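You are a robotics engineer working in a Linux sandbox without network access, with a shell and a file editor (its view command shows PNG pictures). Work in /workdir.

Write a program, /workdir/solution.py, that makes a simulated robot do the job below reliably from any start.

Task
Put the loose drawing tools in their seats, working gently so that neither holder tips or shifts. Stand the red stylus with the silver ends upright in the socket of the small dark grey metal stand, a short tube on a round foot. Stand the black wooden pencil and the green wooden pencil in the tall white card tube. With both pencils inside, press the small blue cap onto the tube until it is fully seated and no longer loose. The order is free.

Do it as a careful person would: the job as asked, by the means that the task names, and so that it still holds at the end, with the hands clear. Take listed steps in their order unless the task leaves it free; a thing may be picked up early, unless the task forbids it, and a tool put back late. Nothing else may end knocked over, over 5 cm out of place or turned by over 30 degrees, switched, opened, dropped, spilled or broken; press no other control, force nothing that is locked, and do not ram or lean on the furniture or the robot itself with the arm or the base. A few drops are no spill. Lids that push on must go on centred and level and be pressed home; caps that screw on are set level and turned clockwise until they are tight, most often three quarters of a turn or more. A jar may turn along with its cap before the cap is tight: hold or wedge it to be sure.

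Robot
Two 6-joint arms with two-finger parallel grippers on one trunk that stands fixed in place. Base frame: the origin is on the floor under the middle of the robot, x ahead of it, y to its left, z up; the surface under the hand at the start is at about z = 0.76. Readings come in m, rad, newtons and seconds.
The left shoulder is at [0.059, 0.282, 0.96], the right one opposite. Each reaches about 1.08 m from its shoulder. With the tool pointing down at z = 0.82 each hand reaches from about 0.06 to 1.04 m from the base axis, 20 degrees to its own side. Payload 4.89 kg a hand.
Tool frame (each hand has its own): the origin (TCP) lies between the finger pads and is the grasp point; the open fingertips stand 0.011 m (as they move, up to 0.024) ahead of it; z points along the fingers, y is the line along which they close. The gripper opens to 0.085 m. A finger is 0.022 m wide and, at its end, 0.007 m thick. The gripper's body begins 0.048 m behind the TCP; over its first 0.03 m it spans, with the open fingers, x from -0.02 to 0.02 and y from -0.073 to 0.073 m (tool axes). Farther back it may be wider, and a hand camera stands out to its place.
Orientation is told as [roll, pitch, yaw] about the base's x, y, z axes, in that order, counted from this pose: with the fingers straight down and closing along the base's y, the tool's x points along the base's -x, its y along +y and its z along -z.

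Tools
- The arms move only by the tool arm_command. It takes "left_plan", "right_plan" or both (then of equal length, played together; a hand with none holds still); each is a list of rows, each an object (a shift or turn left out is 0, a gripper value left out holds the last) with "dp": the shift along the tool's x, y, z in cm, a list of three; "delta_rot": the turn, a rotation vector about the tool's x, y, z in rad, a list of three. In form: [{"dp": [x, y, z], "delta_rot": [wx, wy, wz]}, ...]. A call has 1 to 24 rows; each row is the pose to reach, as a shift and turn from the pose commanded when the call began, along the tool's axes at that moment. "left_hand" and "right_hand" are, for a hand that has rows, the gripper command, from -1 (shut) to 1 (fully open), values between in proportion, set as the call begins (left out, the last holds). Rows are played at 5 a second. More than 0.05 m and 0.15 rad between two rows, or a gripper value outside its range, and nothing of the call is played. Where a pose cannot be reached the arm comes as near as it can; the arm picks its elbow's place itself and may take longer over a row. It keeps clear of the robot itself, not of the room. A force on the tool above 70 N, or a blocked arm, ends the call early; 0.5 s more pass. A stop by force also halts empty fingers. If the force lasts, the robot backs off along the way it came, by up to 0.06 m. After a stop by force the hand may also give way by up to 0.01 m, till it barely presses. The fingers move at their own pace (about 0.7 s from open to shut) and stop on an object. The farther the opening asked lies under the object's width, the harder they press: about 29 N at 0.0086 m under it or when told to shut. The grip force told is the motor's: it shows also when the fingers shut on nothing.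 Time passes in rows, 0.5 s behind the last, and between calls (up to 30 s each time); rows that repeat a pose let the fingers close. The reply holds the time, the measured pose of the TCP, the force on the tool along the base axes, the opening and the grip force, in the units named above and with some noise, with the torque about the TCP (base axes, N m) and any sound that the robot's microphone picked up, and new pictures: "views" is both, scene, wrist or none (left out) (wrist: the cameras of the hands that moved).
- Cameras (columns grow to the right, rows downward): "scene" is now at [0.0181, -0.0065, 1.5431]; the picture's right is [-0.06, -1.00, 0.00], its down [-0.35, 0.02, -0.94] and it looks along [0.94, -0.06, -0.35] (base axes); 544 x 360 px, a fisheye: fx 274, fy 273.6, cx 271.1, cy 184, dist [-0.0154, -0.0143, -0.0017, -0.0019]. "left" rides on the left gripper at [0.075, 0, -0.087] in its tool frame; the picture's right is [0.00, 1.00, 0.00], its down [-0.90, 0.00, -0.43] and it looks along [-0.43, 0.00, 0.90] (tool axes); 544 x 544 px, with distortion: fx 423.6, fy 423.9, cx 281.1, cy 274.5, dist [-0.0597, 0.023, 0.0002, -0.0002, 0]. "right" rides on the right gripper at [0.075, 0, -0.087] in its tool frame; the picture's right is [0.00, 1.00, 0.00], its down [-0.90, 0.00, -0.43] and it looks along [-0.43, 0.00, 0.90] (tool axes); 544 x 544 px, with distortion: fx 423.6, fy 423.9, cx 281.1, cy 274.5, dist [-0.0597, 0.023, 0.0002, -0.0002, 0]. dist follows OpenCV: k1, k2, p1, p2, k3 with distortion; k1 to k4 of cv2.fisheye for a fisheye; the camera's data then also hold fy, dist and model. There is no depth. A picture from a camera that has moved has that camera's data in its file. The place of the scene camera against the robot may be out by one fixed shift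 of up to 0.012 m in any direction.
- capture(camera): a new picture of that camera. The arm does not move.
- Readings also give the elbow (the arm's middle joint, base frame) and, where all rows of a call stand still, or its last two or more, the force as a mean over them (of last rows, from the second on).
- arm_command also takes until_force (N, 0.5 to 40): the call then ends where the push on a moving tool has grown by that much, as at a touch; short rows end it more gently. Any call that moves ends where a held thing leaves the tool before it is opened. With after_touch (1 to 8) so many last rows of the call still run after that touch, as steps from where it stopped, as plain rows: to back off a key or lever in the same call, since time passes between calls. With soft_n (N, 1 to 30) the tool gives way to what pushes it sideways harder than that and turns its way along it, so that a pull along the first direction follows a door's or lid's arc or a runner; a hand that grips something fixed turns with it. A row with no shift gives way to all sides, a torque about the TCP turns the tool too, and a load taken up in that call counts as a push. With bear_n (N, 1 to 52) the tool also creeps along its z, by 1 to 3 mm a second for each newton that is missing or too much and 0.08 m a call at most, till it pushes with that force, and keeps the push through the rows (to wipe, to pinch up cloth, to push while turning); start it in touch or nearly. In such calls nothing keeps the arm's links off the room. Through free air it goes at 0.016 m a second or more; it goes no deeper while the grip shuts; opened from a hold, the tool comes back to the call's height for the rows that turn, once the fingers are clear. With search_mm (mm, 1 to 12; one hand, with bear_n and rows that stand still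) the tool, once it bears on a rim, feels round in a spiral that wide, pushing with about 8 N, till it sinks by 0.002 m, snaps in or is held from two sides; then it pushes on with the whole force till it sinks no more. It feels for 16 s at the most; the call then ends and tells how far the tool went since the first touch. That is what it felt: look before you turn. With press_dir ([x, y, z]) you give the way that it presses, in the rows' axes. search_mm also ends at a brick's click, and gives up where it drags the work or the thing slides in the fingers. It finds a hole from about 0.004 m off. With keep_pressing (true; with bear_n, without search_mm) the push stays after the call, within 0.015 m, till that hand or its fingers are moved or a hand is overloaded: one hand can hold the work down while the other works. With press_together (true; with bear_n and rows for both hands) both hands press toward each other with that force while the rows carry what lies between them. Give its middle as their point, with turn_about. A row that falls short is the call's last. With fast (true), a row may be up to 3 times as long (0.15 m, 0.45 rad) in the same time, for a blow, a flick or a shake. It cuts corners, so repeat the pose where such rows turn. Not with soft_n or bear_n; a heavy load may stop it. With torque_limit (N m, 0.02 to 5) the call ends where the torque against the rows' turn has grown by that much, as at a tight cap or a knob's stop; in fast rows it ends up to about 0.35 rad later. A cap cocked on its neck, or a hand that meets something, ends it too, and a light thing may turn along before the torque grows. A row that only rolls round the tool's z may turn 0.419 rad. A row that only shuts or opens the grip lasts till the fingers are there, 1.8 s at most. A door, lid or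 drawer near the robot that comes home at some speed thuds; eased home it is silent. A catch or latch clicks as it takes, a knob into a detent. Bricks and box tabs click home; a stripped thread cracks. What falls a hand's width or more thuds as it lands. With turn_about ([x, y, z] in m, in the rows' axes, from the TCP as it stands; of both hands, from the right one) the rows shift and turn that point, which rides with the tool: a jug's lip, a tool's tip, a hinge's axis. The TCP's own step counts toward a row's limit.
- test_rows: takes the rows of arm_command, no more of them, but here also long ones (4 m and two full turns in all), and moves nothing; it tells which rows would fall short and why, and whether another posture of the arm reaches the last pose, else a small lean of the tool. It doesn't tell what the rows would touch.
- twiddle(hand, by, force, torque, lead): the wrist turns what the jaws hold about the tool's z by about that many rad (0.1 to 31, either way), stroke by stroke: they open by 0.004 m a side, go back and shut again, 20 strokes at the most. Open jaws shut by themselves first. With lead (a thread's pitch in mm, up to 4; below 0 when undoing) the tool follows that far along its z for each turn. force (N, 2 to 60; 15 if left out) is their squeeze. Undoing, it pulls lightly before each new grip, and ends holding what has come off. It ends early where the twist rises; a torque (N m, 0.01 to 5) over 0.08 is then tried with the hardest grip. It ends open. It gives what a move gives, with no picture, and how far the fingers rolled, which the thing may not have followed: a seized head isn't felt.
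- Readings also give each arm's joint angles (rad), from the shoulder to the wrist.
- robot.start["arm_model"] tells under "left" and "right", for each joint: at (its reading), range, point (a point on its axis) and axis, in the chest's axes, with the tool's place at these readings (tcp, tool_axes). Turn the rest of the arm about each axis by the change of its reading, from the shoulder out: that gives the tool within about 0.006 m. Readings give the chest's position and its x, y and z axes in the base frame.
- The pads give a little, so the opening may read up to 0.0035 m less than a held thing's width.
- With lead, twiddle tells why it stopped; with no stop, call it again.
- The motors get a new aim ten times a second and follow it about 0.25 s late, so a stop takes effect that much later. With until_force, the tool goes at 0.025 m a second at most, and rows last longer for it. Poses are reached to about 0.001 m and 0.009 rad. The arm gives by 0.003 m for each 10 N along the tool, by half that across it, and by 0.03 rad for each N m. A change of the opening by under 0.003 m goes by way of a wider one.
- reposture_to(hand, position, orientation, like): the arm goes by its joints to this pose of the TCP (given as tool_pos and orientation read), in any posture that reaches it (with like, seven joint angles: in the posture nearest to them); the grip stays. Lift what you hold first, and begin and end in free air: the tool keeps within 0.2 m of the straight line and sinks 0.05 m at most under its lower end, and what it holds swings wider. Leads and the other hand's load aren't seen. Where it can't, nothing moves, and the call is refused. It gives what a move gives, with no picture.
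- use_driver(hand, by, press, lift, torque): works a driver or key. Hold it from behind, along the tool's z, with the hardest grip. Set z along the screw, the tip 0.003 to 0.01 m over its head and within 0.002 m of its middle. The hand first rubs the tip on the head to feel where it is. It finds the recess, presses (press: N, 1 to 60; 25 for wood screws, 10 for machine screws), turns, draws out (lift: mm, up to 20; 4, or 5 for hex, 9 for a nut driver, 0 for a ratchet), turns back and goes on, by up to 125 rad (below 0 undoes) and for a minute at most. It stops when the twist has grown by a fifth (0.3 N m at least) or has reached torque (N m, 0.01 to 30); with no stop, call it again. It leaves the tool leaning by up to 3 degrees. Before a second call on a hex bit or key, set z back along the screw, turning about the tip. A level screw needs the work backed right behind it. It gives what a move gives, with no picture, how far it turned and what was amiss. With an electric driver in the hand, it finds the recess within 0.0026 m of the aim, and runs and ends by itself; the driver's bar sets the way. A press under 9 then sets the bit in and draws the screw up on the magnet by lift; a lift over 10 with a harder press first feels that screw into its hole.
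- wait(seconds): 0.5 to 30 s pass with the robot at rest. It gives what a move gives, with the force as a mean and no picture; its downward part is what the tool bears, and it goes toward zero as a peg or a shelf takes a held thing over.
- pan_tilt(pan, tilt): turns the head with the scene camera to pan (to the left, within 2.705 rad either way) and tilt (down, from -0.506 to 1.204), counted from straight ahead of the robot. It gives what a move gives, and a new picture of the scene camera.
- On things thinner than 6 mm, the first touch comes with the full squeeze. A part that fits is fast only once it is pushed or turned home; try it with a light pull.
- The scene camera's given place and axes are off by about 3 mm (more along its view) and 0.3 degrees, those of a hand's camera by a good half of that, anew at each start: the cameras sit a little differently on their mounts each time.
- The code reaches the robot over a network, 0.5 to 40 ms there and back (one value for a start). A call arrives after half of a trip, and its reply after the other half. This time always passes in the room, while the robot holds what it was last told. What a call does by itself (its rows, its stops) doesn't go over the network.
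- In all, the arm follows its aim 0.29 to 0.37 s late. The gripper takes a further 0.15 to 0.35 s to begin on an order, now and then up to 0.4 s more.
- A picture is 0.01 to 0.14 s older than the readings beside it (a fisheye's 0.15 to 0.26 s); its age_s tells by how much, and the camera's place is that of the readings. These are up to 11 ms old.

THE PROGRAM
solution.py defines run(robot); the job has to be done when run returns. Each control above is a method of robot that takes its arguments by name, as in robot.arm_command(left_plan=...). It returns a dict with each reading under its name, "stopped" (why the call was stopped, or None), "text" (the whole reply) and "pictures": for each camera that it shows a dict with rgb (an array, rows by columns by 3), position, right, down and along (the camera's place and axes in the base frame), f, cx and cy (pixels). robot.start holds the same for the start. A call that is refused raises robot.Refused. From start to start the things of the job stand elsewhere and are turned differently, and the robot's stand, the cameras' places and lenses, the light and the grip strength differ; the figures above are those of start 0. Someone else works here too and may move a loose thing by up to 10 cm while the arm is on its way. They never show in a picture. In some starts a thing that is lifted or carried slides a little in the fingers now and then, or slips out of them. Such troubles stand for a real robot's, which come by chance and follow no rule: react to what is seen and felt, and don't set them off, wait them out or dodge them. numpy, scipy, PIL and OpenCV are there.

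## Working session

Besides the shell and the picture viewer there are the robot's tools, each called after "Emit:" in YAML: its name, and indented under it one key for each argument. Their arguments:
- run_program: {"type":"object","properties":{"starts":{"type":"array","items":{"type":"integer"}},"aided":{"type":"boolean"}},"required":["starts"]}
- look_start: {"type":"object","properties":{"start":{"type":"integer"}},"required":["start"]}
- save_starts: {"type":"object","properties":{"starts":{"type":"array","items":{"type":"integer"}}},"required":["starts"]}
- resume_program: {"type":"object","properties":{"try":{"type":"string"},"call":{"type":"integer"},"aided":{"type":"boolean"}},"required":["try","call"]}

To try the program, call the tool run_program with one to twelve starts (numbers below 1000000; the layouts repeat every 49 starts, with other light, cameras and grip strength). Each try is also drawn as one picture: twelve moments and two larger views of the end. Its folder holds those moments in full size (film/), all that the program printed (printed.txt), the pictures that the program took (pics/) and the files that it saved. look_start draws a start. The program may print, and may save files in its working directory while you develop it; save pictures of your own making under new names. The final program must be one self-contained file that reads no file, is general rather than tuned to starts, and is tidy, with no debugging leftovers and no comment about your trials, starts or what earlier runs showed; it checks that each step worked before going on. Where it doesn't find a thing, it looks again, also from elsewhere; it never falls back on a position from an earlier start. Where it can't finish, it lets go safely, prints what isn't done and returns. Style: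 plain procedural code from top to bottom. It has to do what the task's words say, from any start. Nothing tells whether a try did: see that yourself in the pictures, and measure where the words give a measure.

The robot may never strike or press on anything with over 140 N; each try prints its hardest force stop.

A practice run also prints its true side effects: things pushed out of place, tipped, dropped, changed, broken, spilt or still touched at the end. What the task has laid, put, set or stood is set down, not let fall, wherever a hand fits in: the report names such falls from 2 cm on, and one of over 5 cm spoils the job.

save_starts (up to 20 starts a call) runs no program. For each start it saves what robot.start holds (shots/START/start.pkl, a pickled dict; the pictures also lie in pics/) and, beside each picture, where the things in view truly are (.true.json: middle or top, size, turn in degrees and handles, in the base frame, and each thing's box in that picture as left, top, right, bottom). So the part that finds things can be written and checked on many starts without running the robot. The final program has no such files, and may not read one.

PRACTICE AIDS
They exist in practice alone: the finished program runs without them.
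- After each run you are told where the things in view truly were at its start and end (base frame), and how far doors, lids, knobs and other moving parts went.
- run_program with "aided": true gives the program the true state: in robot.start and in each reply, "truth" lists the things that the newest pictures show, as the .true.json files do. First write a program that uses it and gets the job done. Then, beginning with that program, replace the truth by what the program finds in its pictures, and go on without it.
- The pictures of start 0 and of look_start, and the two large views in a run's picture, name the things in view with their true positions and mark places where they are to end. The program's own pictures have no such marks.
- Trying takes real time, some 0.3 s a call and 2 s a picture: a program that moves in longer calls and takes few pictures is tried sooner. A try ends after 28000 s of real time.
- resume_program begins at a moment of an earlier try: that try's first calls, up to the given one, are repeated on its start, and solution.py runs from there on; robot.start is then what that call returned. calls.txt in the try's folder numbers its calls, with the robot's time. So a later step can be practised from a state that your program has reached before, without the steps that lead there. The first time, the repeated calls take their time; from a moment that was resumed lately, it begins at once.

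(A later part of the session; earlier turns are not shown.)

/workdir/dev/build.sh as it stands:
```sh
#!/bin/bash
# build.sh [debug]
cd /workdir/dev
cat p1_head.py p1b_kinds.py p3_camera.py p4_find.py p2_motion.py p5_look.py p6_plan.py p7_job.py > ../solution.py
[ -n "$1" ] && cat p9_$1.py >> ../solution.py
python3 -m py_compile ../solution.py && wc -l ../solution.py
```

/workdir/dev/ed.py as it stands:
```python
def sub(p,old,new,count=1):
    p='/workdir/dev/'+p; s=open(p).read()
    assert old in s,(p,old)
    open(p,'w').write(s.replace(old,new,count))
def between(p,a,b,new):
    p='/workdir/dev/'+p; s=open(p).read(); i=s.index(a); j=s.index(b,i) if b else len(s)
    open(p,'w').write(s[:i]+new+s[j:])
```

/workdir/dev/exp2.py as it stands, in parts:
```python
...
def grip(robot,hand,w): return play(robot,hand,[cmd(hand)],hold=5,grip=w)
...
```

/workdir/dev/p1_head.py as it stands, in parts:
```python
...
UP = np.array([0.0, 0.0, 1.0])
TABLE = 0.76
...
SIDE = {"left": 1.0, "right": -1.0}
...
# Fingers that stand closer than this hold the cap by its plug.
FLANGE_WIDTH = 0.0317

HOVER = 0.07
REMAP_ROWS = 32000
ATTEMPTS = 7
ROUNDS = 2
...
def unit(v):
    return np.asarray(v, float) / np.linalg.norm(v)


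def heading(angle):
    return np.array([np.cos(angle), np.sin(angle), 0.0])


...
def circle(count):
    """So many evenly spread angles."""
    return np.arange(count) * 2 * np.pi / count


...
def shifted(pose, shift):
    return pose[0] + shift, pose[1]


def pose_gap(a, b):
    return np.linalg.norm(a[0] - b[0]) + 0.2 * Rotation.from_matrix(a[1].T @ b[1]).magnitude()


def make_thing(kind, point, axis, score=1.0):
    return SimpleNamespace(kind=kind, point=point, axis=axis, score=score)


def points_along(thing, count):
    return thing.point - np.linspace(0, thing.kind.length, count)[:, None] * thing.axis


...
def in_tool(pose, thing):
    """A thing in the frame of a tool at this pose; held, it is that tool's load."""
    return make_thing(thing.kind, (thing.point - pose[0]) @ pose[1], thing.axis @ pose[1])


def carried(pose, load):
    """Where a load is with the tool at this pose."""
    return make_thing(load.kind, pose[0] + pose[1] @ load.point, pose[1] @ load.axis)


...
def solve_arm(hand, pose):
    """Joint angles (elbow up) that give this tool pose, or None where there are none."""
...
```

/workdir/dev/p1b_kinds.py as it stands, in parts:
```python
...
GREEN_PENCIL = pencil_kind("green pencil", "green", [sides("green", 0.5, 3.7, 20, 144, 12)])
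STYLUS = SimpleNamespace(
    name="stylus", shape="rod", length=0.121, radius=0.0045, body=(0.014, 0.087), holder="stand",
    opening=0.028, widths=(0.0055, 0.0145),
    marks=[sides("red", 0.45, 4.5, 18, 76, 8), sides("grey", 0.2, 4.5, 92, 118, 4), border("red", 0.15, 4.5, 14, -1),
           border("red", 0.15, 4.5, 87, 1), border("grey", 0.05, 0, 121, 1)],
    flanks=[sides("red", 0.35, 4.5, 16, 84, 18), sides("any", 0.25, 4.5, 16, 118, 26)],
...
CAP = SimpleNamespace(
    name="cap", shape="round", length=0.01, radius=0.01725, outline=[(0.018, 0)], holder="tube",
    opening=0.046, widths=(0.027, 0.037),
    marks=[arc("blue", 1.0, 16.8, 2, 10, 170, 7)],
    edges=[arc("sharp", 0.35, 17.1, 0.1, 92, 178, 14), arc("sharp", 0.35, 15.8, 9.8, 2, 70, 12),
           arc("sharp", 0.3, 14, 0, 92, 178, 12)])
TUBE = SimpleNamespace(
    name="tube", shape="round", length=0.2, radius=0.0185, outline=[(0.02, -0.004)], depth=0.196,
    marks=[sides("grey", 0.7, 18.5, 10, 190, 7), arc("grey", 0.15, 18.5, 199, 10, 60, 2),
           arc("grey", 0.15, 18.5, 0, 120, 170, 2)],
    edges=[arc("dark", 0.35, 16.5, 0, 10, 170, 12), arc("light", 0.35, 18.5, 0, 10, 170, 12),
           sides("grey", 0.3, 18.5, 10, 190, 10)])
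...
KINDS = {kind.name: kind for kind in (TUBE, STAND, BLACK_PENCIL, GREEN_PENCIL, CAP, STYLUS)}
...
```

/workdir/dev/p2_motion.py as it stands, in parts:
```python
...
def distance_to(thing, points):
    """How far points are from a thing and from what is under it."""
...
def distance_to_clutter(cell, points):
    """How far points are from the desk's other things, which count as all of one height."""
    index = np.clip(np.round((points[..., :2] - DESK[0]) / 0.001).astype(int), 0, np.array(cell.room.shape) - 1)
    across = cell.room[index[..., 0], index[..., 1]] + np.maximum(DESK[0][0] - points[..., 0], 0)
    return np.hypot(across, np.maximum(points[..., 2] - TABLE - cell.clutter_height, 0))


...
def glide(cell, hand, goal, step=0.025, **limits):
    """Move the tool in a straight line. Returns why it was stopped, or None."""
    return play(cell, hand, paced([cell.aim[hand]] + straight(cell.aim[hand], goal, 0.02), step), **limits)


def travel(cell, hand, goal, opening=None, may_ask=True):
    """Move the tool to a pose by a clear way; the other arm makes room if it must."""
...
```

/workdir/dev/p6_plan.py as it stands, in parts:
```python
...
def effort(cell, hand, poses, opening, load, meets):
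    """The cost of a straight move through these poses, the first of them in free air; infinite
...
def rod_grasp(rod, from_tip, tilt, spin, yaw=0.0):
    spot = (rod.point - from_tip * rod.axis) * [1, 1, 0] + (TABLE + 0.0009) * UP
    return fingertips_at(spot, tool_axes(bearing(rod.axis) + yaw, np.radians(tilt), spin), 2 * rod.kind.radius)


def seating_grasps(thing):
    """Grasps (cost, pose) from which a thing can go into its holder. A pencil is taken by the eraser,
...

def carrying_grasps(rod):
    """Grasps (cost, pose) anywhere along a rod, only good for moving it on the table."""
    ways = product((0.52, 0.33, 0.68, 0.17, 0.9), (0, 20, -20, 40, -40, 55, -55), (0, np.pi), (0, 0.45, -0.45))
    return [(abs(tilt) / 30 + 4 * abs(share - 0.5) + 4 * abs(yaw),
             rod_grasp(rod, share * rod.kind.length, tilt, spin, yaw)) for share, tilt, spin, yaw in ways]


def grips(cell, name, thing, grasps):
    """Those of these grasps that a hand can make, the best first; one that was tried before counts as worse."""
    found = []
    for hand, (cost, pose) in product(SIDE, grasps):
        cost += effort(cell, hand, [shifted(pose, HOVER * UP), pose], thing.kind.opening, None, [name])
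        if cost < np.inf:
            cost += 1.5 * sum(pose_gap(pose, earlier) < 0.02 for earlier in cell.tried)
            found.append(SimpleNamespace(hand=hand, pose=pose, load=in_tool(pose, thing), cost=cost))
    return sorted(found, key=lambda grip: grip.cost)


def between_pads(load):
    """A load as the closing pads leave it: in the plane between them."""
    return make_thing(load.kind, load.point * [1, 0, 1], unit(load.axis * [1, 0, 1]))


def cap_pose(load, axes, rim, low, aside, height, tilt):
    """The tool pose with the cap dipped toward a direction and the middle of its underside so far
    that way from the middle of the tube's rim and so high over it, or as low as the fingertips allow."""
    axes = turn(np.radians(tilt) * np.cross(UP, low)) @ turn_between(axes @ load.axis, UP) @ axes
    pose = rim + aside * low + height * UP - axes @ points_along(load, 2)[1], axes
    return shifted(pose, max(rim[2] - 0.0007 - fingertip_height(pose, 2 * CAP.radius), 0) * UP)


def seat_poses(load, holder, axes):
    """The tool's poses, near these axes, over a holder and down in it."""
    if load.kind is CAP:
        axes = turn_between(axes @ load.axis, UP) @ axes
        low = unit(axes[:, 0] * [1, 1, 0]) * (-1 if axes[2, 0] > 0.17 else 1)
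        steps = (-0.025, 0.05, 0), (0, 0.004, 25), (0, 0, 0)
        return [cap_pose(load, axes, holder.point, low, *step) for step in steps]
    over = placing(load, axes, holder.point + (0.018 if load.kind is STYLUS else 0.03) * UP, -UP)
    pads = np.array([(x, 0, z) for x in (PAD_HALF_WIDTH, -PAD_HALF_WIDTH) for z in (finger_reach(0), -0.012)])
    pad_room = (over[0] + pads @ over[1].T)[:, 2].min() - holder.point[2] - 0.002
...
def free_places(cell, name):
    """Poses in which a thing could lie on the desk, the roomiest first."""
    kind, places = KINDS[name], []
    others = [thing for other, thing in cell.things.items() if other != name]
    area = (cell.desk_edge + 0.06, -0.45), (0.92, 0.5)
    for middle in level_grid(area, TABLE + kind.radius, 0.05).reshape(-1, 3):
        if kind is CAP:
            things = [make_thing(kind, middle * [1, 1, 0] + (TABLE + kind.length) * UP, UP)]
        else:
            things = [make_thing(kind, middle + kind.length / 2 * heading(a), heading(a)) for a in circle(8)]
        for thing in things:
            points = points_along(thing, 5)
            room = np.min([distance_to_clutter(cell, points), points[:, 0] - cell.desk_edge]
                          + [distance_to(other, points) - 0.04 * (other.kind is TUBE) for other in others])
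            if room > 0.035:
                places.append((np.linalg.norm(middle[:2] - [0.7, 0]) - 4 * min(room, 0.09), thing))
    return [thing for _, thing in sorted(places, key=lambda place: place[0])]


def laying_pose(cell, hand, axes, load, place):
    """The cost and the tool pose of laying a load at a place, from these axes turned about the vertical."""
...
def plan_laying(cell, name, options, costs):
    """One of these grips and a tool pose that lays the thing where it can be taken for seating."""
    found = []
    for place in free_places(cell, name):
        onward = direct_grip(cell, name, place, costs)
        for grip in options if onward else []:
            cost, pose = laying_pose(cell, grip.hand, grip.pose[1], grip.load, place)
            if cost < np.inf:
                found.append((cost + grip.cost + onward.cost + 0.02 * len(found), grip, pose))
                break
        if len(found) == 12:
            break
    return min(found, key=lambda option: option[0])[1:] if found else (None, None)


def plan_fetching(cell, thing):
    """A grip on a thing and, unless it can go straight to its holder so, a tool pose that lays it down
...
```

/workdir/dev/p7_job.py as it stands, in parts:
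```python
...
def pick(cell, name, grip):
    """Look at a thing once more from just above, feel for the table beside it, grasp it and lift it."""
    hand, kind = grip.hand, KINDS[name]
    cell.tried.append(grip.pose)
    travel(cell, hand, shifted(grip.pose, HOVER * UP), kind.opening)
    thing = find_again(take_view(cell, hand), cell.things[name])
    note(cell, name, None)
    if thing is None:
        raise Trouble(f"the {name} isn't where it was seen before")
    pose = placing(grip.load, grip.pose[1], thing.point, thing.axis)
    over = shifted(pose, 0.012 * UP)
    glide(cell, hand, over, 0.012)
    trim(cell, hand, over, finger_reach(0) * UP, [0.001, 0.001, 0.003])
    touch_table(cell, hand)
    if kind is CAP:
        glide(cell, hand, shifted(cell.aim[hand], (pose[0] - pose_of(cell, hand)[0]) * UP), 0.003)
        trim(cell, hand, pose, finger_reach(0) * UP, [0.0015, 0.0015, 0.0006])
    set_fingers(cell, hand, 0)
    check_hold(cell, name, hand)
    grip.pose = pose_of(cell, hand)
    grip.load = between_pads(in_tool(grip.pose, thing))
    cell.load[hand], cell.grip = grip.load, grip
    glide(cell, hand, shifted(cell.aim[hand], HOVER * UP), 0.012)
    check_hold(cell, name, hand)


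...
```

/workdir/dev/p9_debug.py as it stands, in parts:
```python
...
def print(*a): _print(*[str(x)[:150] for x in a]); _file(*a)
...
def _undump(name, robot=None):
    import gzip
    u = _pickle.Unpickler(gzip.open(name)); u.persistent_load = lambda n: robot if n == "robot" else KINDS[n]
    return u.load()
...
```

View /tmp/off/dbg_map0.png

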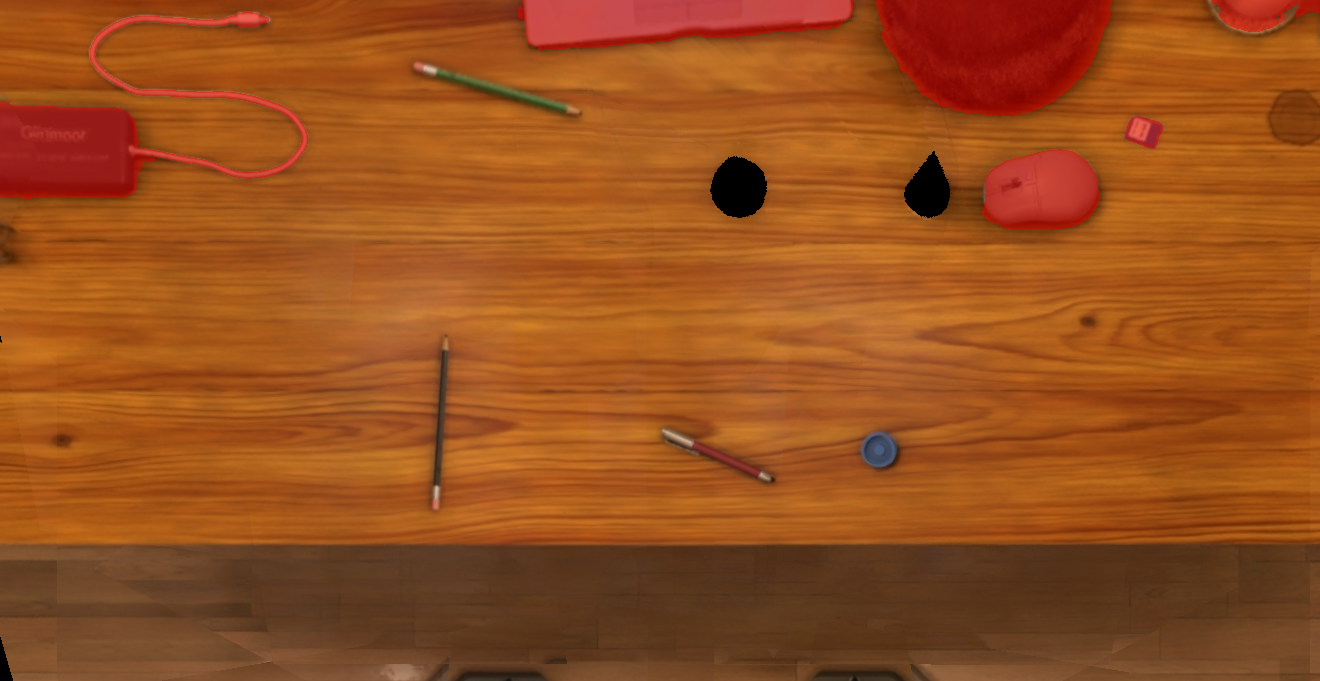

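```bash
cd /workdir/dev && cp -r . /tmp/dev_backup_w8 2>/dev/null; cat > /tmp/e1.py <<'EOF'
from ed import *
f='p6_plan.py'
between(f,'def carrying_grasps(rod):','def cap_pose(', '''def carrying_grasps(rod):
    """Grasps (cost, pose) anywhere along a rod, only good for moving it on the table. Those that come
    at it askew reach a rod that lies far off and crosswise; the closing pads turn it."""
    leans = [*product((0, 20, -20, 40, -40, 55, -55), (0, 0.45, -0.45)),
             *product((40, -40, 55, -55), (0.75, -0.75, 1.05, -1.05))]
    return [(abs(tilt) / 30 + 4 * abs(share - 0.5) + 4 * abs(yaw),
             rod_grasp(rod, share * rod.kind.length, tilt, spin, yaw))
            for share, (tilt, yaw), spin in product((0.52, 0.33, 0.68, 0.17, 0.9), leans, (0, np.pi))]


def opening_for(load):
    """How far the fingers open to come at a thing: wider where a rod runs askew between them."""
    return load.kind.opening + 0.03 * load.axis[1] ** 2


def between_pads(load):
    """A load as the closing pads leave it: turned into the plane between them."""
    ahead, axis = (load.point - 0.02 * UP) @ load.axis, unit(load.axis * [1, 0, 1])
    return make_thing(load.kind, (load.point - ahead * load.axis) * [1, 0, 1] + ahead * axis, axis)


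def room_at(cell, name, points):
    """How far points are from the desk's edge and from all on it but this thing; the tube counts as wider."""
    return np.min([distance_to_clutter(cell, points), points[..., 0] - cell.desk_edge]
                  + [distance_to(thing, points) - 0.04 * (thing.kind is TUBE)
                     for other, thing in cell.things.items() if other != name], axis=0)


def grips(cell, name, thing, grasps):
    """Those of these grasps that a hand can make, the best first. One that was tried before counts as
    worse, and so does one that turns the thing toward another."""
    found = []
    for hand, (cost, pose) in product(SIDE, grasps):
        load = in_tool(pose, thing)
        cost += effort(cell, hand, [shifted(pose, HOVER * UP), pose], opening_for(load), None, [name])
        if cost < np.inf:
            swept = np.linspace(points_along(thing, 8), points_along(carried(pose, between_pads(load)), 8), 5)
            room = room_at(cell, name, swept)
            cost += 200 * max(min(room[0].min(), 0.02) - room.min(), 0)
            cost += 1.5 * sum(pose_gap(pose, earlier) < 0.02 for earlier in cell.tried)
            found.append(SimpleNamespace(hand=hand, pose=pose, load=load, cost=cost))
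    return sorted(found, key=lambda grip: grip.cost)


''')
sub(f,'''    others = [thing for other, thing in cell.things.items() if other != name]
''','')
sub(f,'''            points = points_along(thing, 5)
            room = np.min([distance_to_clutter(cell, points), points[:, 0] - cell.desk_edge]
                          + [distance_to(other, points) - 0.04 * (other.kind is TUBE) for other in others])
''','''            room = room_at(cell, name, points_along(thing, 5)).min()
''')
sub(f,'laying_pose(cell, grip.hand, grip.pose[1], grip.load, place)','laying_pose(cell, grip.hand, grip.pose[1], between_pads(grip.load), place)')
f='p7_job.py'
sub(f,'''    hand, kind = grip.hand, KINDS[name]
    cell.tried.append(grip.pose)
    travel(cell, hand, shifted(grip.pose, HOVER * UP), kind.opening)
''','''    hand, opening = grip.hand, opening_for(grip.load)
    cell.tried.append(grip.pose)
    travel(cell, hand, shifted(grip.pose, HOVER * UP), opening)
''')
sub(f,'''    if kind is CAP:
        glide(cell, hand, shifted(cell.aim[hand], (pose[0] - pose_of''','''    if opening > WIDE_OPENING:
        glide(cell, hand, shifted(cell.aim[hand], (pose[0] - pose_of''')
sub('p1_head.py','''FLANGE_WIDTH = 0.0317
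''','''FLANGE_WIDTH = 0.0317

# Fingers that stand wider than this rise off the table before they shut, since they reach farther as they do.
WIDE_OPENING = 0.036
''')
EOF
cat ed.py; PYTHONPATH=. python3 /tmp/e1.py && sed -n '/^def carrying_grasps/,/^def seat_poses/p' p6_plan.py | grep -n "^def"; ./build.sh debug
cat > /tmp/q2.py <<'EOF'
exec(open('/workdir/dev/off.py').read())
import time
cell,_=_undump('/tmp/cell_050_start43.gz'); _S.cell=cell
del cell.things['black pencil']
rod=cell.things['green pencil']; name='green pencil'
t=time.time()
for g in grips(cell,name,rod,carrying_grasps(rod))[:8]:
    r=carried(g.pose,between_pads(g.load)); print(g.hand,round(g.cost,2),g.pose[0],np.round(g.pose[1][:,2],2),'open %.3f'%opening_for(g.load),'->',points_along(r,2)[:,:2].ravel())
print(time.time()-t); g,p=plan_fetching(cell,rod); print(g.hand,p[0],time.time()-t)
EOF
python3 /tmp/q2.py
```

```text
def sub(p,old,new,count=1):
    p='/workdir/dev/'+p; s=open(p).read()
    assert old in s,(p,old)
    open(p,'w').write(s.replace(old,new,count))
def between(p,a,b,new):
    p='/workdir/dev/'+p; s=open(p).read(); i=s.index(a); j=s.index(b,i) if b else len(s)
    open(p,'w').write(s[:i]+new+s[j:])
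1:def carrying_grasps(rod):
11:def opening_for(load):
16:def between_pads(load):
22:def room_at(cell, name, points):
29:def grips(cell, name, thing, grasps):
45:def cap_pose(load, axes, rim, low, aside, height, tilt):
53:def seat_poses(load, holder, axes):
1673 ../solution.py
left 5.14 [1.0255 0.1822 0.7863] [ 0.55  0.33 -0.77] open 0.042 -> [0.9541 0.1387 1.101  0.2282]
left 5.14 [1.0255 0.1822 0.7863] [ 0.55  0.33 -0.77] open 0.042 -> [0.9541 0.1387 1.101  0.2282]
left 5.64 [1.0194 0.1605 0.7863] [ 0.29 -0.57 -0.77] open 0.042 -> [1.0481 0.1049 0.9692 0.2578]
left 5.64 [1.0194 0.1605 0.7863] [ 0.29 -0.57 -0.77] open 0.042 -> [1.0481 0.1049 0.9692 0.2578]
left 5.74 [1.0247 0.1841 0.7863] [ 0.62  0.16 -0.77] open 0.051 -> [0.9433 0.1636 1.1101 0.2057]
left 5.74 [1.0329 0.2087 0.7863] [ 0.55  0.33 -0.77] open 0.042 -> [0.938  0.1509 1.0849 0.2403]
left 5.74 [1.0329 0.2087 0.7863] [ 0.55  0.33 -0.77] open 0.042 -> [0.938  0.1509 1.0849 0.2403]
left 5.83 [1.0167 0.1507 0.7863] [ 0.55  0.33 -0.77] open 0.042 -> [0.9732 0.1242 1.12   0.2137]
0.6901860237121582
left [0.786  0.0024 0.7863] 2.268174409866333
```

```bash
cd /workdir/dev && cat > /tmp/q3.py <<'EOF'
exec(open('/workdir/dev/off.py').read())
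cell,_=_undump('/tmp/cell_050_start43.gz'); _S.cell=cell
cell.things={}; cell.room=np.ones((1,1))
def ok(thing,gr):
    for c,pose in sorted(gr,key=lambda g:g[0]):
        for hand in SIDE:
            if solve_arm(hand,pose) is not None and effort(cell,hand,[shifted(pose,HOVER*UP),pose],0.04,None,['x'])<np.inf: return c
    return None
for kind in (GREEN_PENCIL,STYLUS):
    print(kind.name,'(of 8 directions, how many can be taken)')
    for x in (0.55,0.96,1.0,1.03,1.06,1.09,1.12):
        row=[]
        for y in np.arange(-0.6,0.61,0.15):
            n=0
            for a in circle(16)[:8]:
                t=make_thing(kind,np.array([x,y,TABLE+kind.radius])+kind.length/2*heading(a),heading(a))
                n+=ok(t,carrying_grasps(t)) is not None
            row.append(n)
        print(x,row,flush=True)
for x in (0.55,0.96,1.0,1.03,1.06,1.09,1.12):
    print('cap',x,[int(ok(t:=make_thing(CAP,np.array([x,y,0.77]),UP),seating_grasps(t)) is not None) for y in np.arange(-0.6,0.61,0.15)])
EOF
time python3 /tmp/q3.py
```

```text
green pencil (of 8 directions, how many can be taken)
0.55 [8, 8, 8, 8, 8, 8, 8, 8, 8]
0.96 [8, 8, 8, 8, 8, 8, 8, 8, 8]
1.0 [8, 8, 8, 8, 8, 8, 8, 8, 8]
1.03 [8, 8, 8, 8, 8, 8, 8, 8, 8]
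1.06 [8, 8, 8, 8, 8, 8, 8, 8, 8]
1.09 [8, 8, 8, 7, 6, 7, 8, 8, 8]
1.12 [7, 8, 7, 5, 0, 5, 8, 8, 7]
stylus (of 8 directions, how many can be taken)
0.55 [8, 8, 8, 8, 8, 8, 8, 8, 8]
0.96 [8, 8, 8, 8, 8, 8, 8, 8, 8]
1.0 [8, 8, 8, 8, 8, 8, 8, 8, 8]
1.03 [8, 8, 8, 8, 8, 8, 8, 8, 8]
1.06 [8, 8, 8, 8, 8, 8, 8, 8, 8]
1.09 [8, 8, 8, 7, 3, 7, 8, 8, 8]
1.12 [7, 8, 7, 5, 0, 5, 7, 8, 7]
cap 0.55 [1, 1, 1, 1, 1, 1, 1, 1, 1]
cap 0.96 [1, 1, 1, 1, 1, 1, 1, 1, 1]
cap 1.0 [1, 1, 1, 1, 1, 1, 1, 1, 1]
cap 1.03 [1, 1, 1, 1, 1, 1, 1, 1, 1]
cap 1.06 [1, 1, 1, 1, 0, 1, 1, 1, 1]
cap 1.09 [1, 1, 1, 1, 0, 1, 1, 1, 1]
cap 1.12 [1, 1, 1, 0, 0, 0, 1, 1, 1]
real	0m53.646s
user	0m53.682s
sys	0m0.139s
```

Emit:
run_program:
  starts: [43,92,46]
  aided: true

```text
start 43: the program ran to its end; ended at 645 s after 270 calls; force stops 0; side effects: none; picture: runs/051_start43/film.png
truly, at the start (base frame, m): stylus middle [0.662, -0.038, 0.765], turned 66.0 degrees; stylus stand top [0.933, -0.059, 0.768], turned 85.0 degrees; drawing pencil middle [0.697, 0.239, 0.764], turned -4.0 degrees; pencil tube top [0.928, -0.248, 0.764], turned -18.0 degrees; drawing pencil middle [1.031, 0.183, 0.764], turned -106.0 degrees; card tube middle [0.928, -0.248, 0.86], turned -18.0 degrees; blue cap middle [0.67, -0.2, 0.765], turned -90.0 degrees
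truly, at the end (base frame, m): stylus middle [0.938, -0.057, 0.829], turned 26.0 degrees; stylus stand top [0.933, -0.059, 0.768], turned 85.0 degrees; pencil tube top [0.922, -0.249, 0.764], turned -15.0 degrees; card tube middle [0.922, -0.249, 0.86], turned -15.0 degrees
truly, parts that move: trackpad slides from 0 (shut) to 1 (open) mm: -0 at the start, -0 to -0 on the way, -0 at the end; right arrow key slides from 0 (shut) to 1 (open) mm: -0 at the start, -0 to -0 on the way, -0 at the end; down arrow key slides from 0 (shut) to 1 (open) mm: -0 at the start, -0 to -0 on the way, -0 at the end; left arrow key slides from 0 (shut) to 1 (open) mm: -0 at the start, -0 to -0 on the way, -0 at the end; up arrow key slides from 0 (shut) to 1 (open) mm: -0 at the start, -0 to -0 on the way, -0 at the end; laptop lid turns from 0 (shut) to 105 (open) degrees: 95.7 at the start, 95.7 to 95.7 on the way, 95.7 at the end; left ctrl key slides from 0 (shut) to 1 (open) mm: -0 at the start, -0 to -0 on the way, -0 at the end; left shift key slides from 0 (shut) to 1 (open) mm: -0 at the start, -0 to -0 on the way, -0 at the end
Trouble: the fingers stand 0.1 mm apart: they don't hold the green pencil.
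Trouble: the fingers stand 0.0 mm apart: they don't hold the green pencil.
Trouble: the fingers stand 0.0 mm apart: they don't hold the cap.
Trouble: the fingers stand 0.0 mm apart: they don't hold the cap.
All four things are seated.

start 92: the program ran to its end; ended at 440 s after 179 calls; force stops 0; side effects: none; picture: runs/051_start92/film.png
truly, at the start (base frame, m): stylus middle [0.662, -0.038, 0.765], turned 66.0 degrees; stylus stand top [0.933, -0.059, 0.768], turned 85.0 degrees; drawing pencil middle [0.697, 0.239, 0.764], turned -4.0 degrees; pencil tube top [0.928, -0.248, 0.764], turned -18.0 degrees; drawing pencil middle [1.031, 0.183, 0.764], turned -106.0 degrees; card tube middle [0.928, -0.248, 0.86], turned -18.0 degrees
truly, at the end (base frame, m): stylus middle [0.939, -0.058, 0.828], turned -8.0 degrees; stylus stand top [0.933, -0.059, 0.768], turned 85.0 degrees; pencil tube top [0.928, -0.249, 0.764], turned -19.0 degrees; card tube middle [0.928, -0.249, 0.86], turned -19.0 degrees
truly, parts that move: trackpad slides from 0 (shut) to 1 (open) mm: -0 at the start, -0 to -0 on the way, -0 at the end; right arrow key slides from 0 (shut) to 1 (open) mm: -0 at the start, -0 to -0 on the way, -0 at the end; down arrow key slides from 0 (shut) to 1 (open) mm: -0 at the start, -0 to -0 on the way, -0 at the end; left arrow key slides from 0 (shut) to 1 (open) mm: -0 at the start, -0 to -0 on the way, -0 at the end; up arrow key slides from 0 (shut) to 1 (open) mm: -0 at the start, -0 to -0 on the way, -0 at the end; right ctrl key slides from 0 (shut) to 1 (open) mm: -0 at the start, -0 to -0 on the way, -0 at the end; slash key slides from 0 (shut) to 1 (open) mm: -0 at the start, -0 to -0 on the way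, -0 at the end; left ctrl key slides from 0 (shut) to 1 (open) mm: -0 at the start, -0 to -0 on the way, -0 at the end
Trouble: the fingers stand 0.0 mm apart: they don't hold the green pencil.
All four things are seated.

start 46: the program ran to its end; ended at 356 s after 140 calls; force stops 0; side effects: none; picture: runs/051_start46/film.png
truly, at the start (base frame, m): stylus middle [0.524, 0.06, 0.765], turned 167.0 degrees; stylus stand top [0.71, 0.084, 0.768], turned 109.0 degrees; drawing pencil middle [0.563, 0.277, 0.764], turned 106.0 degrees; pencil tube top [0.835, -0.217, 0.764], turned -146.0 degrees; drawing pencil middle [0.701, 0.493, 0.764], turned 76.0 degrees; card tube middle [0.835, -0.217, 0.86], turned -146.0 degrees; blue cap middle [0.57, -0.25, 0.765], turned -90.0 degrees; computer mouse middle [0.825, -0.41, 0.779], turned 6.0 degrees; stylus stand middle [0.71, 0.084, 0.785], turned 109.0 degrees
truly, at the end (base frame, m): stylus middle [0.709, 0.082, 0.829], turned -71.0 degrees; stylus stand top [0.71, 0.084, 0.768], turned 109.0 degrees; pencil tube top [0.833, -0.219, 0.764], turned -145.0 degrees; card tube middle [0.833, -0.219, 0.86], turned -145.0 degrees
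truly, parts that move: trackpad slides from 0 (shut) to 1 (open) mm: -0 at the start, -0 to -0 on the way, -0 at the end; right arrow key slides from 0 (shut) to 1 (open) mm: -0 at the start, -0 to -0 on the way, -0 at the end; down arrow key slides from 0 (shut) to 1 (open) mm: -0 at the start, -0 to -0 on the way, -0 at the end; left arrow key slides from 0 (shut) to 1 (open) mm: -0 at the start, -0 to -0 on the way, -0 at the end; up arrow key slides from 0 (shut) to 1 (open) mm: -0 at the start, -0 to -0 on the way, -0 at the end; right ctrl key slides from 0 (shut) to 1 (open) mm: -0 at the start, -0 to -0 on the way, -0 at the end; right alt key slides from 0 (shut) to 1 (open) mm: -0 at the start, -0 to -0 on the way, -0 at the end; menu key slides from 0 (shut) to 1 (open) mm: -0 at the start, -0 to -0 on the way, -0 at the end
All four things are seated.
```

```bash
cd /workdir/runs && for s in 43 92; do echo "== $s"; sed -n '/PICK green/,/PICK stylus/p' 051_start$s/log.txt | grep -vE "park|erasers|mouth|truth drawing pencil \[0.9[23].*tilt (8|9)" | sed -E 's/stopped in row ([0-9]+) \((left|right) hand\): (.{22}).*heard:/r\1 \3 h:/' | cut -c1-170 | grep -vE "find tube|held rod|over " ; done | head -120
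```

```text
== 43
[54 t=147] PICK green pencil left [1.026  0.1828 0.7863] z [ 0.55  0.34 -0.77] cost 5.15
[58 t=162]   find green pencil pt [1.0081 0.0995 0.764 ] ax [-0.269 -0.963  0.   ] sc 0.69 mid [1.0313 0.1823 0.764 ] 0.3s
        truth drawing pencil [1.031, 0.183, 0.764] yaw -106.0 tilt 0 [0.76, 0.768]
[61 t=166]    stop: r16 the force on the tool  h: None left [1.0243, 0.1821, 0.7842] F [0.4, 0.2, 0.6] w 0.0421
[61 t=169]   touch left z shift 0.0011 -> -0.0003 eye 0.0024
Trouble: the fingers stand 0.1 mm apart: they don't hold the green pencil.
[64 t=174] SEEK green pencil [1.031  0.1831 0.764 ]
[66 t=178]   find green pencil pt [0.9842 0.1092 0.764 ] ax [-0.528 -0.849  0.   ] sc 0.84 mid [1.0297 0.1822 0.764 ] 0.9s
        truth drawing pencil [1.031, 0.183, 0.764] yaw -122.0 tilt 18 [0.759, 0.769]
[66 t=178] PICK green pencil left [1.0256 0.1814 0.7863] z [ 0.54  0.34 -0.77] cost 3.91
[69 t=189]   find green pencil pt [0.9836 0.1088 0.764 ] ax [-0.525 -0.851  0.   ] sc 0.65 mid [1.0287 0.182  0.764 ] 0.3s
        truth drawing pencil [1.031, 0.183, 0.764] yaw -122.0 tilt 18 [0.759, 0.769]
[72 t=193]    stop: r16 the force on the tool  h: None left [1.0232, 0.1808, 0.7849] F [0.3, 0.6, 0.5] w 0.0336
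[72 t=197]   touch left z shift -0.0003 -> -0.0002 eye 0.0025
[75 t=202]   picked w=0.0066 pt [ 0.0777  0.     -0.0342] ax [ 0.771 -0.    -0.637] sc 1.00
[75 t=202] LAY green pencil left [0.785  0.003  0.7863]
[81 t=218]   let go at [0.7862 0.0032 0.7881] F [0.4, -1.8, 3.5] w 0.0063
[84 t=224] SEEK green pencil [ 0.785  -0.0015  0.7632]
[86 t=227]   find green pencil pt [0.7853 0.083  0.764 ] ax [-0.005  1.     0.   ] sc 0.84 mid [ 0.7857 -0.003   0.764 ] 0.6s
        truth drawing pencil [0.786, -0.003, 0.764] yaw 90.0 tilt 36 [0.758, 0.769]
[86 t=227] PICK green pencil right [ 0.7861 -0.084   0.7849] z [ 0.  0. -1.] cost 1.55
[92 t=240]   find green pencil pt [0.7857 0.083  0.764 ] ax [-0.003  1.     0.   ] sc 0.64 mid [ 0.786 -0.003  0.764] 0.4s
        truth drawing pencil [0.786, -0.003, 0.764] yaw 90.0 tilt 36 [0.758, 0.769]
[94 t=243]    stop: r17 the force on the tool  h: None right [0.7862, -0.0843, 0.7837] F [-0.5, 0.3, 1.1] w 0.0285
[94 t=246]   touch right z shift -0.0003 -> -0.0003 eye -0.0042
[97 t=249]    stop: r10 the held thing left th h: None right [0.7866, -0.0842, 0.8535] F [-0.5, -0.8, -0.1] w 0.0
Trouble: the fingers stand 0.0 mm apart: they don't hold the green pencil.
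[97 t=252] SEEK green pencil [ 0.7856 -0.0029  0.8333]
[99 t=255]   find green pencil pt [0.7871 0.069  0.764 ] ax [0.008 1.    0.   ] sc 0.80 mid [ 0.7864 -0.017   0.764 ] 0.7s
        truth drawing pencil [0.786, -0.016, 0.764] yaw 90.0 tilt 36 [0.758, 0.769]
[99 t=255] PICK green pencil right [ 0.7857 -0.098   0.7849] z [ 0.  0. -1.] cost 2.85
[101 t=259]   find green pencil pt [0.7879 0.0695 0.764 ] ax [0.013 1.    0.   ] sc 0.64 mid [ 0.7868 -0.0164  0.764 ] 0.4s
        truth drawing pencil [0.786, -0.016, 0.764] yaw 90.0 tilt 36 [0.758, 0.769]
[103 t=262]    stop: r16 the force on the tool  h: None right [0.7856, -0.0983, 0.7836] F [0.5, 1.3, -0.1] w 0.0288
[103 t=265]   touch right z shift -0.0003 -> -0.0002 eye -0.0041
[106 t=271]   picked w=0.0074 pt [0.1672 0.     0.0204] ax [1.    0.    0.002] sc 1.00
        truth card tube [0.928, -0.248, 0.86] yaw -18.0 tilt 0 [0.76, 0.96]
[115 t=298]   let go at [ 0.9077 -0.2476  0.9728] F [0.6, -0.3, 1.5] w 0.0074
[121 t=313] CHECK pencil_is_in green pencil True None
[121 t=313] PICK cap right [ 0.6692 -0.2001  0.7885] z [ 0.34  0.   -0.94] cost 1.04
[126 t=329]   find cap pt [ 0.6702 -0.2001  0.77  ] ax [0. 0. 1.] sc 0.74 mid [ 0.6702 -0.2001  0.765 ] 0.2s
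        truth blue cap [0.67, -0.2, 0.765] yaw -90.0 tilt 0 [0.76, 0.77]
[128 t=331]    stop: r18 the force on the tool  h: None right [0.6703, -0.2008, 0.7843] F [-0.1, -0.5, 1.2] w 0.046
[128 t=336]   touch right z shift -0.0002 -> -0.0004 eye -0.0044
[133 t=341]    stop: r10 the held thing left th h: None right [0.6695, -0.2011, 0.8589] F [-0.1, 0.2, -0.6] w 0.0
Trouble: the fingers stand 0.0 mm apart: they don't hold the cap.
[133 t=343] SEEK cap [ 0.6697 -0.2005  0.8352]
[135 t=346]   find cap pt [ 0.7151 -0.2048  0.77  ] ax [0. 0. 1.] sc 0.74 mid [ 0.7151 -0.2048  0.765 ] 0.2s
        truth blue cap [0.716, -0.205, 0.765] yaw -95.0 tilt 180 [0.76, 0.77]
[135 t=346] PICK cap right [ 0.7146 -0.2048  0.7885] z [ 0.34  0.   -0.94] cost 1.04
[137 t=351]   find cap pt [ 0.7145 -0.2048  0.77  ] ax [0. 0. 1.] sc 0.65 mid [ 0.7145 -0.2048  0.765 ] 0.2s
        truth blue cap [0.716, -0.205, 0.765] yaw -95.0 tilt 180 [0.76, 0.77]
[139 t=354]    stop: r18 the force on the tool  h: None right [0.7141, -0.2055, 0.784] F [0.5, 0.3, 0.2] w 0.0466
[139 t=358]   touch right z shift -0.0004 -> -0.0002 eye -0.0041
[143 t=365]   picked w=0.0299 pt [0.0056 0.     0.0174] ax [-0.344  0.    -0.939] sc 1.00
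[143 t=365] LAY cap right [0.7843 0.     0.7883]
[146 t=375]   let go at [ 0.7843 -0.0005  0.7884] F [0.1, 0.7, 0.0] w 0.0299
[149 t=380] SEEK cap [ 0.785 -0.     0.765]
[151 t=383]   find cap pt [ 0.7859 -0.0014  0.77  ] ax [0. 0. 1.] sc 0.72 mid [ 0.7859 -0.0014  0.765 ] 0.2s
        truth blue cap [0.787, -0.001, 0.765] yaw -96.0 tilt 180 [0.76, 0.77]
[151 t=383] PICK cap left [0.7916 0.0084 0.783 ] z [-0.43 -0.75 -0.5 ] cost 1.50
[154 t=391]   find cap pt [0.7882 0.001  0.77  ] ax [0. 0. 1.] sc 0.65 mid [0.7882 0.001  0.765 ] 0.1s
        truth blue cap [0.787, -0.001, 0.765] yaw -96.0 tilt 180 [0.76, 0.77]
[156 t=393]    stop: r16 the force on the tool  h: None left [0.7938, 0.0112, 0.7802] F [-0.3, 0.0, 0.6] w 0.0459
[156 t=397]   touch left z shift -0.0002 -> 0.0000 eye 0.0027
[160 t=402]    stop: r10 the held thing left th h: None left [0.7937, 0.0113, 0.8521] F [0.7, 0.3, 0.3] w 0.0
Trouble: the fingers stand 0.0 mm apart: they don't hold the cap.
[160 t=404] SEEK cap [ 0.7881 -0.0004  0.8335]
[162 t=406]   find cap pt [ 0.7848 -0.0041  0.77  ] ax [0. 0. 1.] sc 0.69 mid [ 0.7848 -0.0041  0.765 ] 0.2s
        truth blue cap [0.786, -0.004, 0.765] yaw -120.0 tilt 180 [0.76, 0.77]
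[162 t=406] PICK cap right [ 0.7843 -0.0041  0.7885] z [ 0.34  0.   -0.94] cost 1.04
[166 t=416]   find cap pt [ 0.7844 -0.0042  0.77  ] ax [0. 0. 1.] sc 0.66 mid [ 0.7844 -0.0042  0.765 ] 0.2s
        truth blue cap [0.786, -0.004, 0.765] yaw -120.0 tilt 180 [0.76, 0.77]
[168 t=419]    stop: r19 the force on the tool  h: None right [0.7848, -0.0048, 0.7839] F [0.1, -0.6, 1.2] w 0.0467
[168 t=423]   touch right z shift -0.0002 -> -0.0001 eye -0.0041
[172 t=430]   picked w=0.0306 pt [0.0059 0.     0.0172] ax [-0.339 -0.    -0.941] sc 1.00
[172 t=430] LAY cap right [ 0.7848 -0.      0.7882]
[175 t=438]   let go at [0.785  0.0008 0.7883] F [-0.2, 0.2, 2.1] w 0.0306
[178 t=443] SEEK cap [ 0.785 -0.     0.765]
[180 t=446]   find cap pt [ 0.7859 -0.0001  0.77  ] ax [0. 0. 1.] sc 0.72 mid [ 0.7859 -0.0001  0.765 ] 0.2s
        truth blue cap [0.787, 0.0, 0.765] yaw -120.0 tilt 180 [0.76, 0.77]
[180 t=446] PICK cap left [0.7839 0.011  0.783 ] z [ 0.15 -0.85 -0.5 ] cost 1.71
[185 t=460]   find cap pt [0.7864 0.0022 0.77  ] ax [0. 0. 1.] sc 0.67 mid [0.7864 0.0022 0.765 ] 0.2s
        truth blue cap [0.787, 0.0, 0.765] yaw -120.0 tilt 180 [0.76, 0.77]
[188 t=464]    stop: r16 the force on the tool  h: None left [0.7837, 0.0143, 0.7804] F [0.7, -0.4, -0.1] w 0.0462
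[188 t=467]   touch left z shift 0.0000 -> -0.0002 eye 0.0025
[192 t=474]   picked w=0.0299 pt [-0.0058  0.      0.0168] ax [ 0.866 -0.    -0.5  ] sc 1.00
[192 t=474] LAY cap left [0.7745 0.0182 0.797 ]
[196 t=488]   let go at [0.7756 0.0183 0.7974] F [0.0, -0.5, 0.6] w 0.0299
[199 t=493] SEEK cap [ 0.7853 -0.0005  0.7939]
[201 t=499]   find cap None mid None 0.2s
        truth blue cap [0.785, 0.018, 0.765] yaw -71.0 tilt 0 [0.76, 0.77]
[203 t=502]   find cap pt [0.7844 0.0177 0.77  ] ax [0. 0. 1.] sc 0.79 mid [0.7844 0.0177 0.765 ] 0.2s
        truth blue cap [0.785, 0.018, 0.765] yaw -71.0 tilt 0 [0.76, 0.77]
[203 t=502] PICK cap right [0.7839 0.0177 0.7885] z [ 0.34  0.   -0.94] cost 1.04
[207 t=514]   find cap pt [0.7852 0.0178 0.77  ] ax [0. 0. 1.] sc 0.70 mid [0.7852 0.0178 0.765 ] 0.1s
        truth blue cap [0.785, 0.018, 0.765] yaw -71.0 tilt 0 [0.76, 0.77]
[210 t=518]    stop: r18 the force on the tool  h: None right [0.7844, 0.0172, 0.7841] F [0.1, -0.3, 1.0] w 0.0461
[210 t=522]   touch right z shift -0.0001 -> -0.0002 eye -0.0042
[214 t=529]   picked w=0.0336 pt [0.0051 0.     0.0182] ax [-0.344 -0.    -0.939] sc 1.00
[216 t=533]   held cap pt [ 0.9516 -0.2457  1.0193] ax [-0.046 -0.002  0.999] sc 0.40 | load [ 0.0041 -0.001   0.0193] [-0.3   -0.003 -0.954] was [0.0051 0.     0.0182] [
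        truth card tube [0.928, -0.248, 0.86] yaw -18.0 tilt 0 [0.76, 0.96]
        truth blue cap [0.95, -0.246, 1.015] yaw -71.0 tilt 0 [1.01, 1.02]
[222 t=546]   let go at [ 0.927  -0.2477  0.9849] F [-0.1, -0.8, 2.0] w 0.0336
[227 t=557] CHECK cap_is_on cap True pt [ 0.922  -0.2493  0.96  ] ax [0. 0. 1.] sc 1.00
        truth card tube [0.922, -0.248, 0.86] yaw -15.0 tilt 0 [0.76, 0.96]
        truth blue cap [0.922, -0.248, 0.958] yaw -73.0 tilt 0 [0.953, 0.963]
[233 t=565]    stop: r21 the force on the tool  h: None right [0.9213, -0.2519, 0.9857] F [-0.4, 0.5, 1.5] w 0.0002
[239 t=574]    stop: None | heard: snap right [0.9217, -0.2528, 0.9841] F [0.4, -0.1, 9.3] w 0.0002
[241 t=580]   pressed (0, 0) 17 True
[243 t=582] CHECK cap_is_on cap True pt [ 0.9214 -0.2496  0.96  ] ax [0. 0. 1.] sc 1.00
        truth card tube [0.922, -0.249, 0.86] yaw -15.0 tilt 0 [0.76, 0.96]
        truth blue cap [0.922, -0.249, 0.957] yaw -73.0 tilt 0 [0.952, 0.962]
[243 t=582] PICK stylus left [ 0.6708 -0.0247  0.7856] z [-0.28 -0.65 -0.71] cost 1.80
== 92
[55 t=148] PICK green pencil left [1.0266 0.1834 0.7863] z [ 0.55  0.33 -0.77] cost 5.16
[58 t=162]   find green pencil pt [1.0083 0.0999 0.764 ] ax [-0.271 -0.963  0.   ] sc 0.69 mid [1.0315 0.1827 0.764 ] 0.3s
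        truth drawing pencil [1.031, 0.183, 0.764] yaw -106.0 tilt 0 [0.76, 0.768]
[60 t=165]    stop: r18 the force on the tool  h: None left [1.0282, 0.1811, 0.7839] F [0.4, 1.0, 1.5] w 0.0423
```

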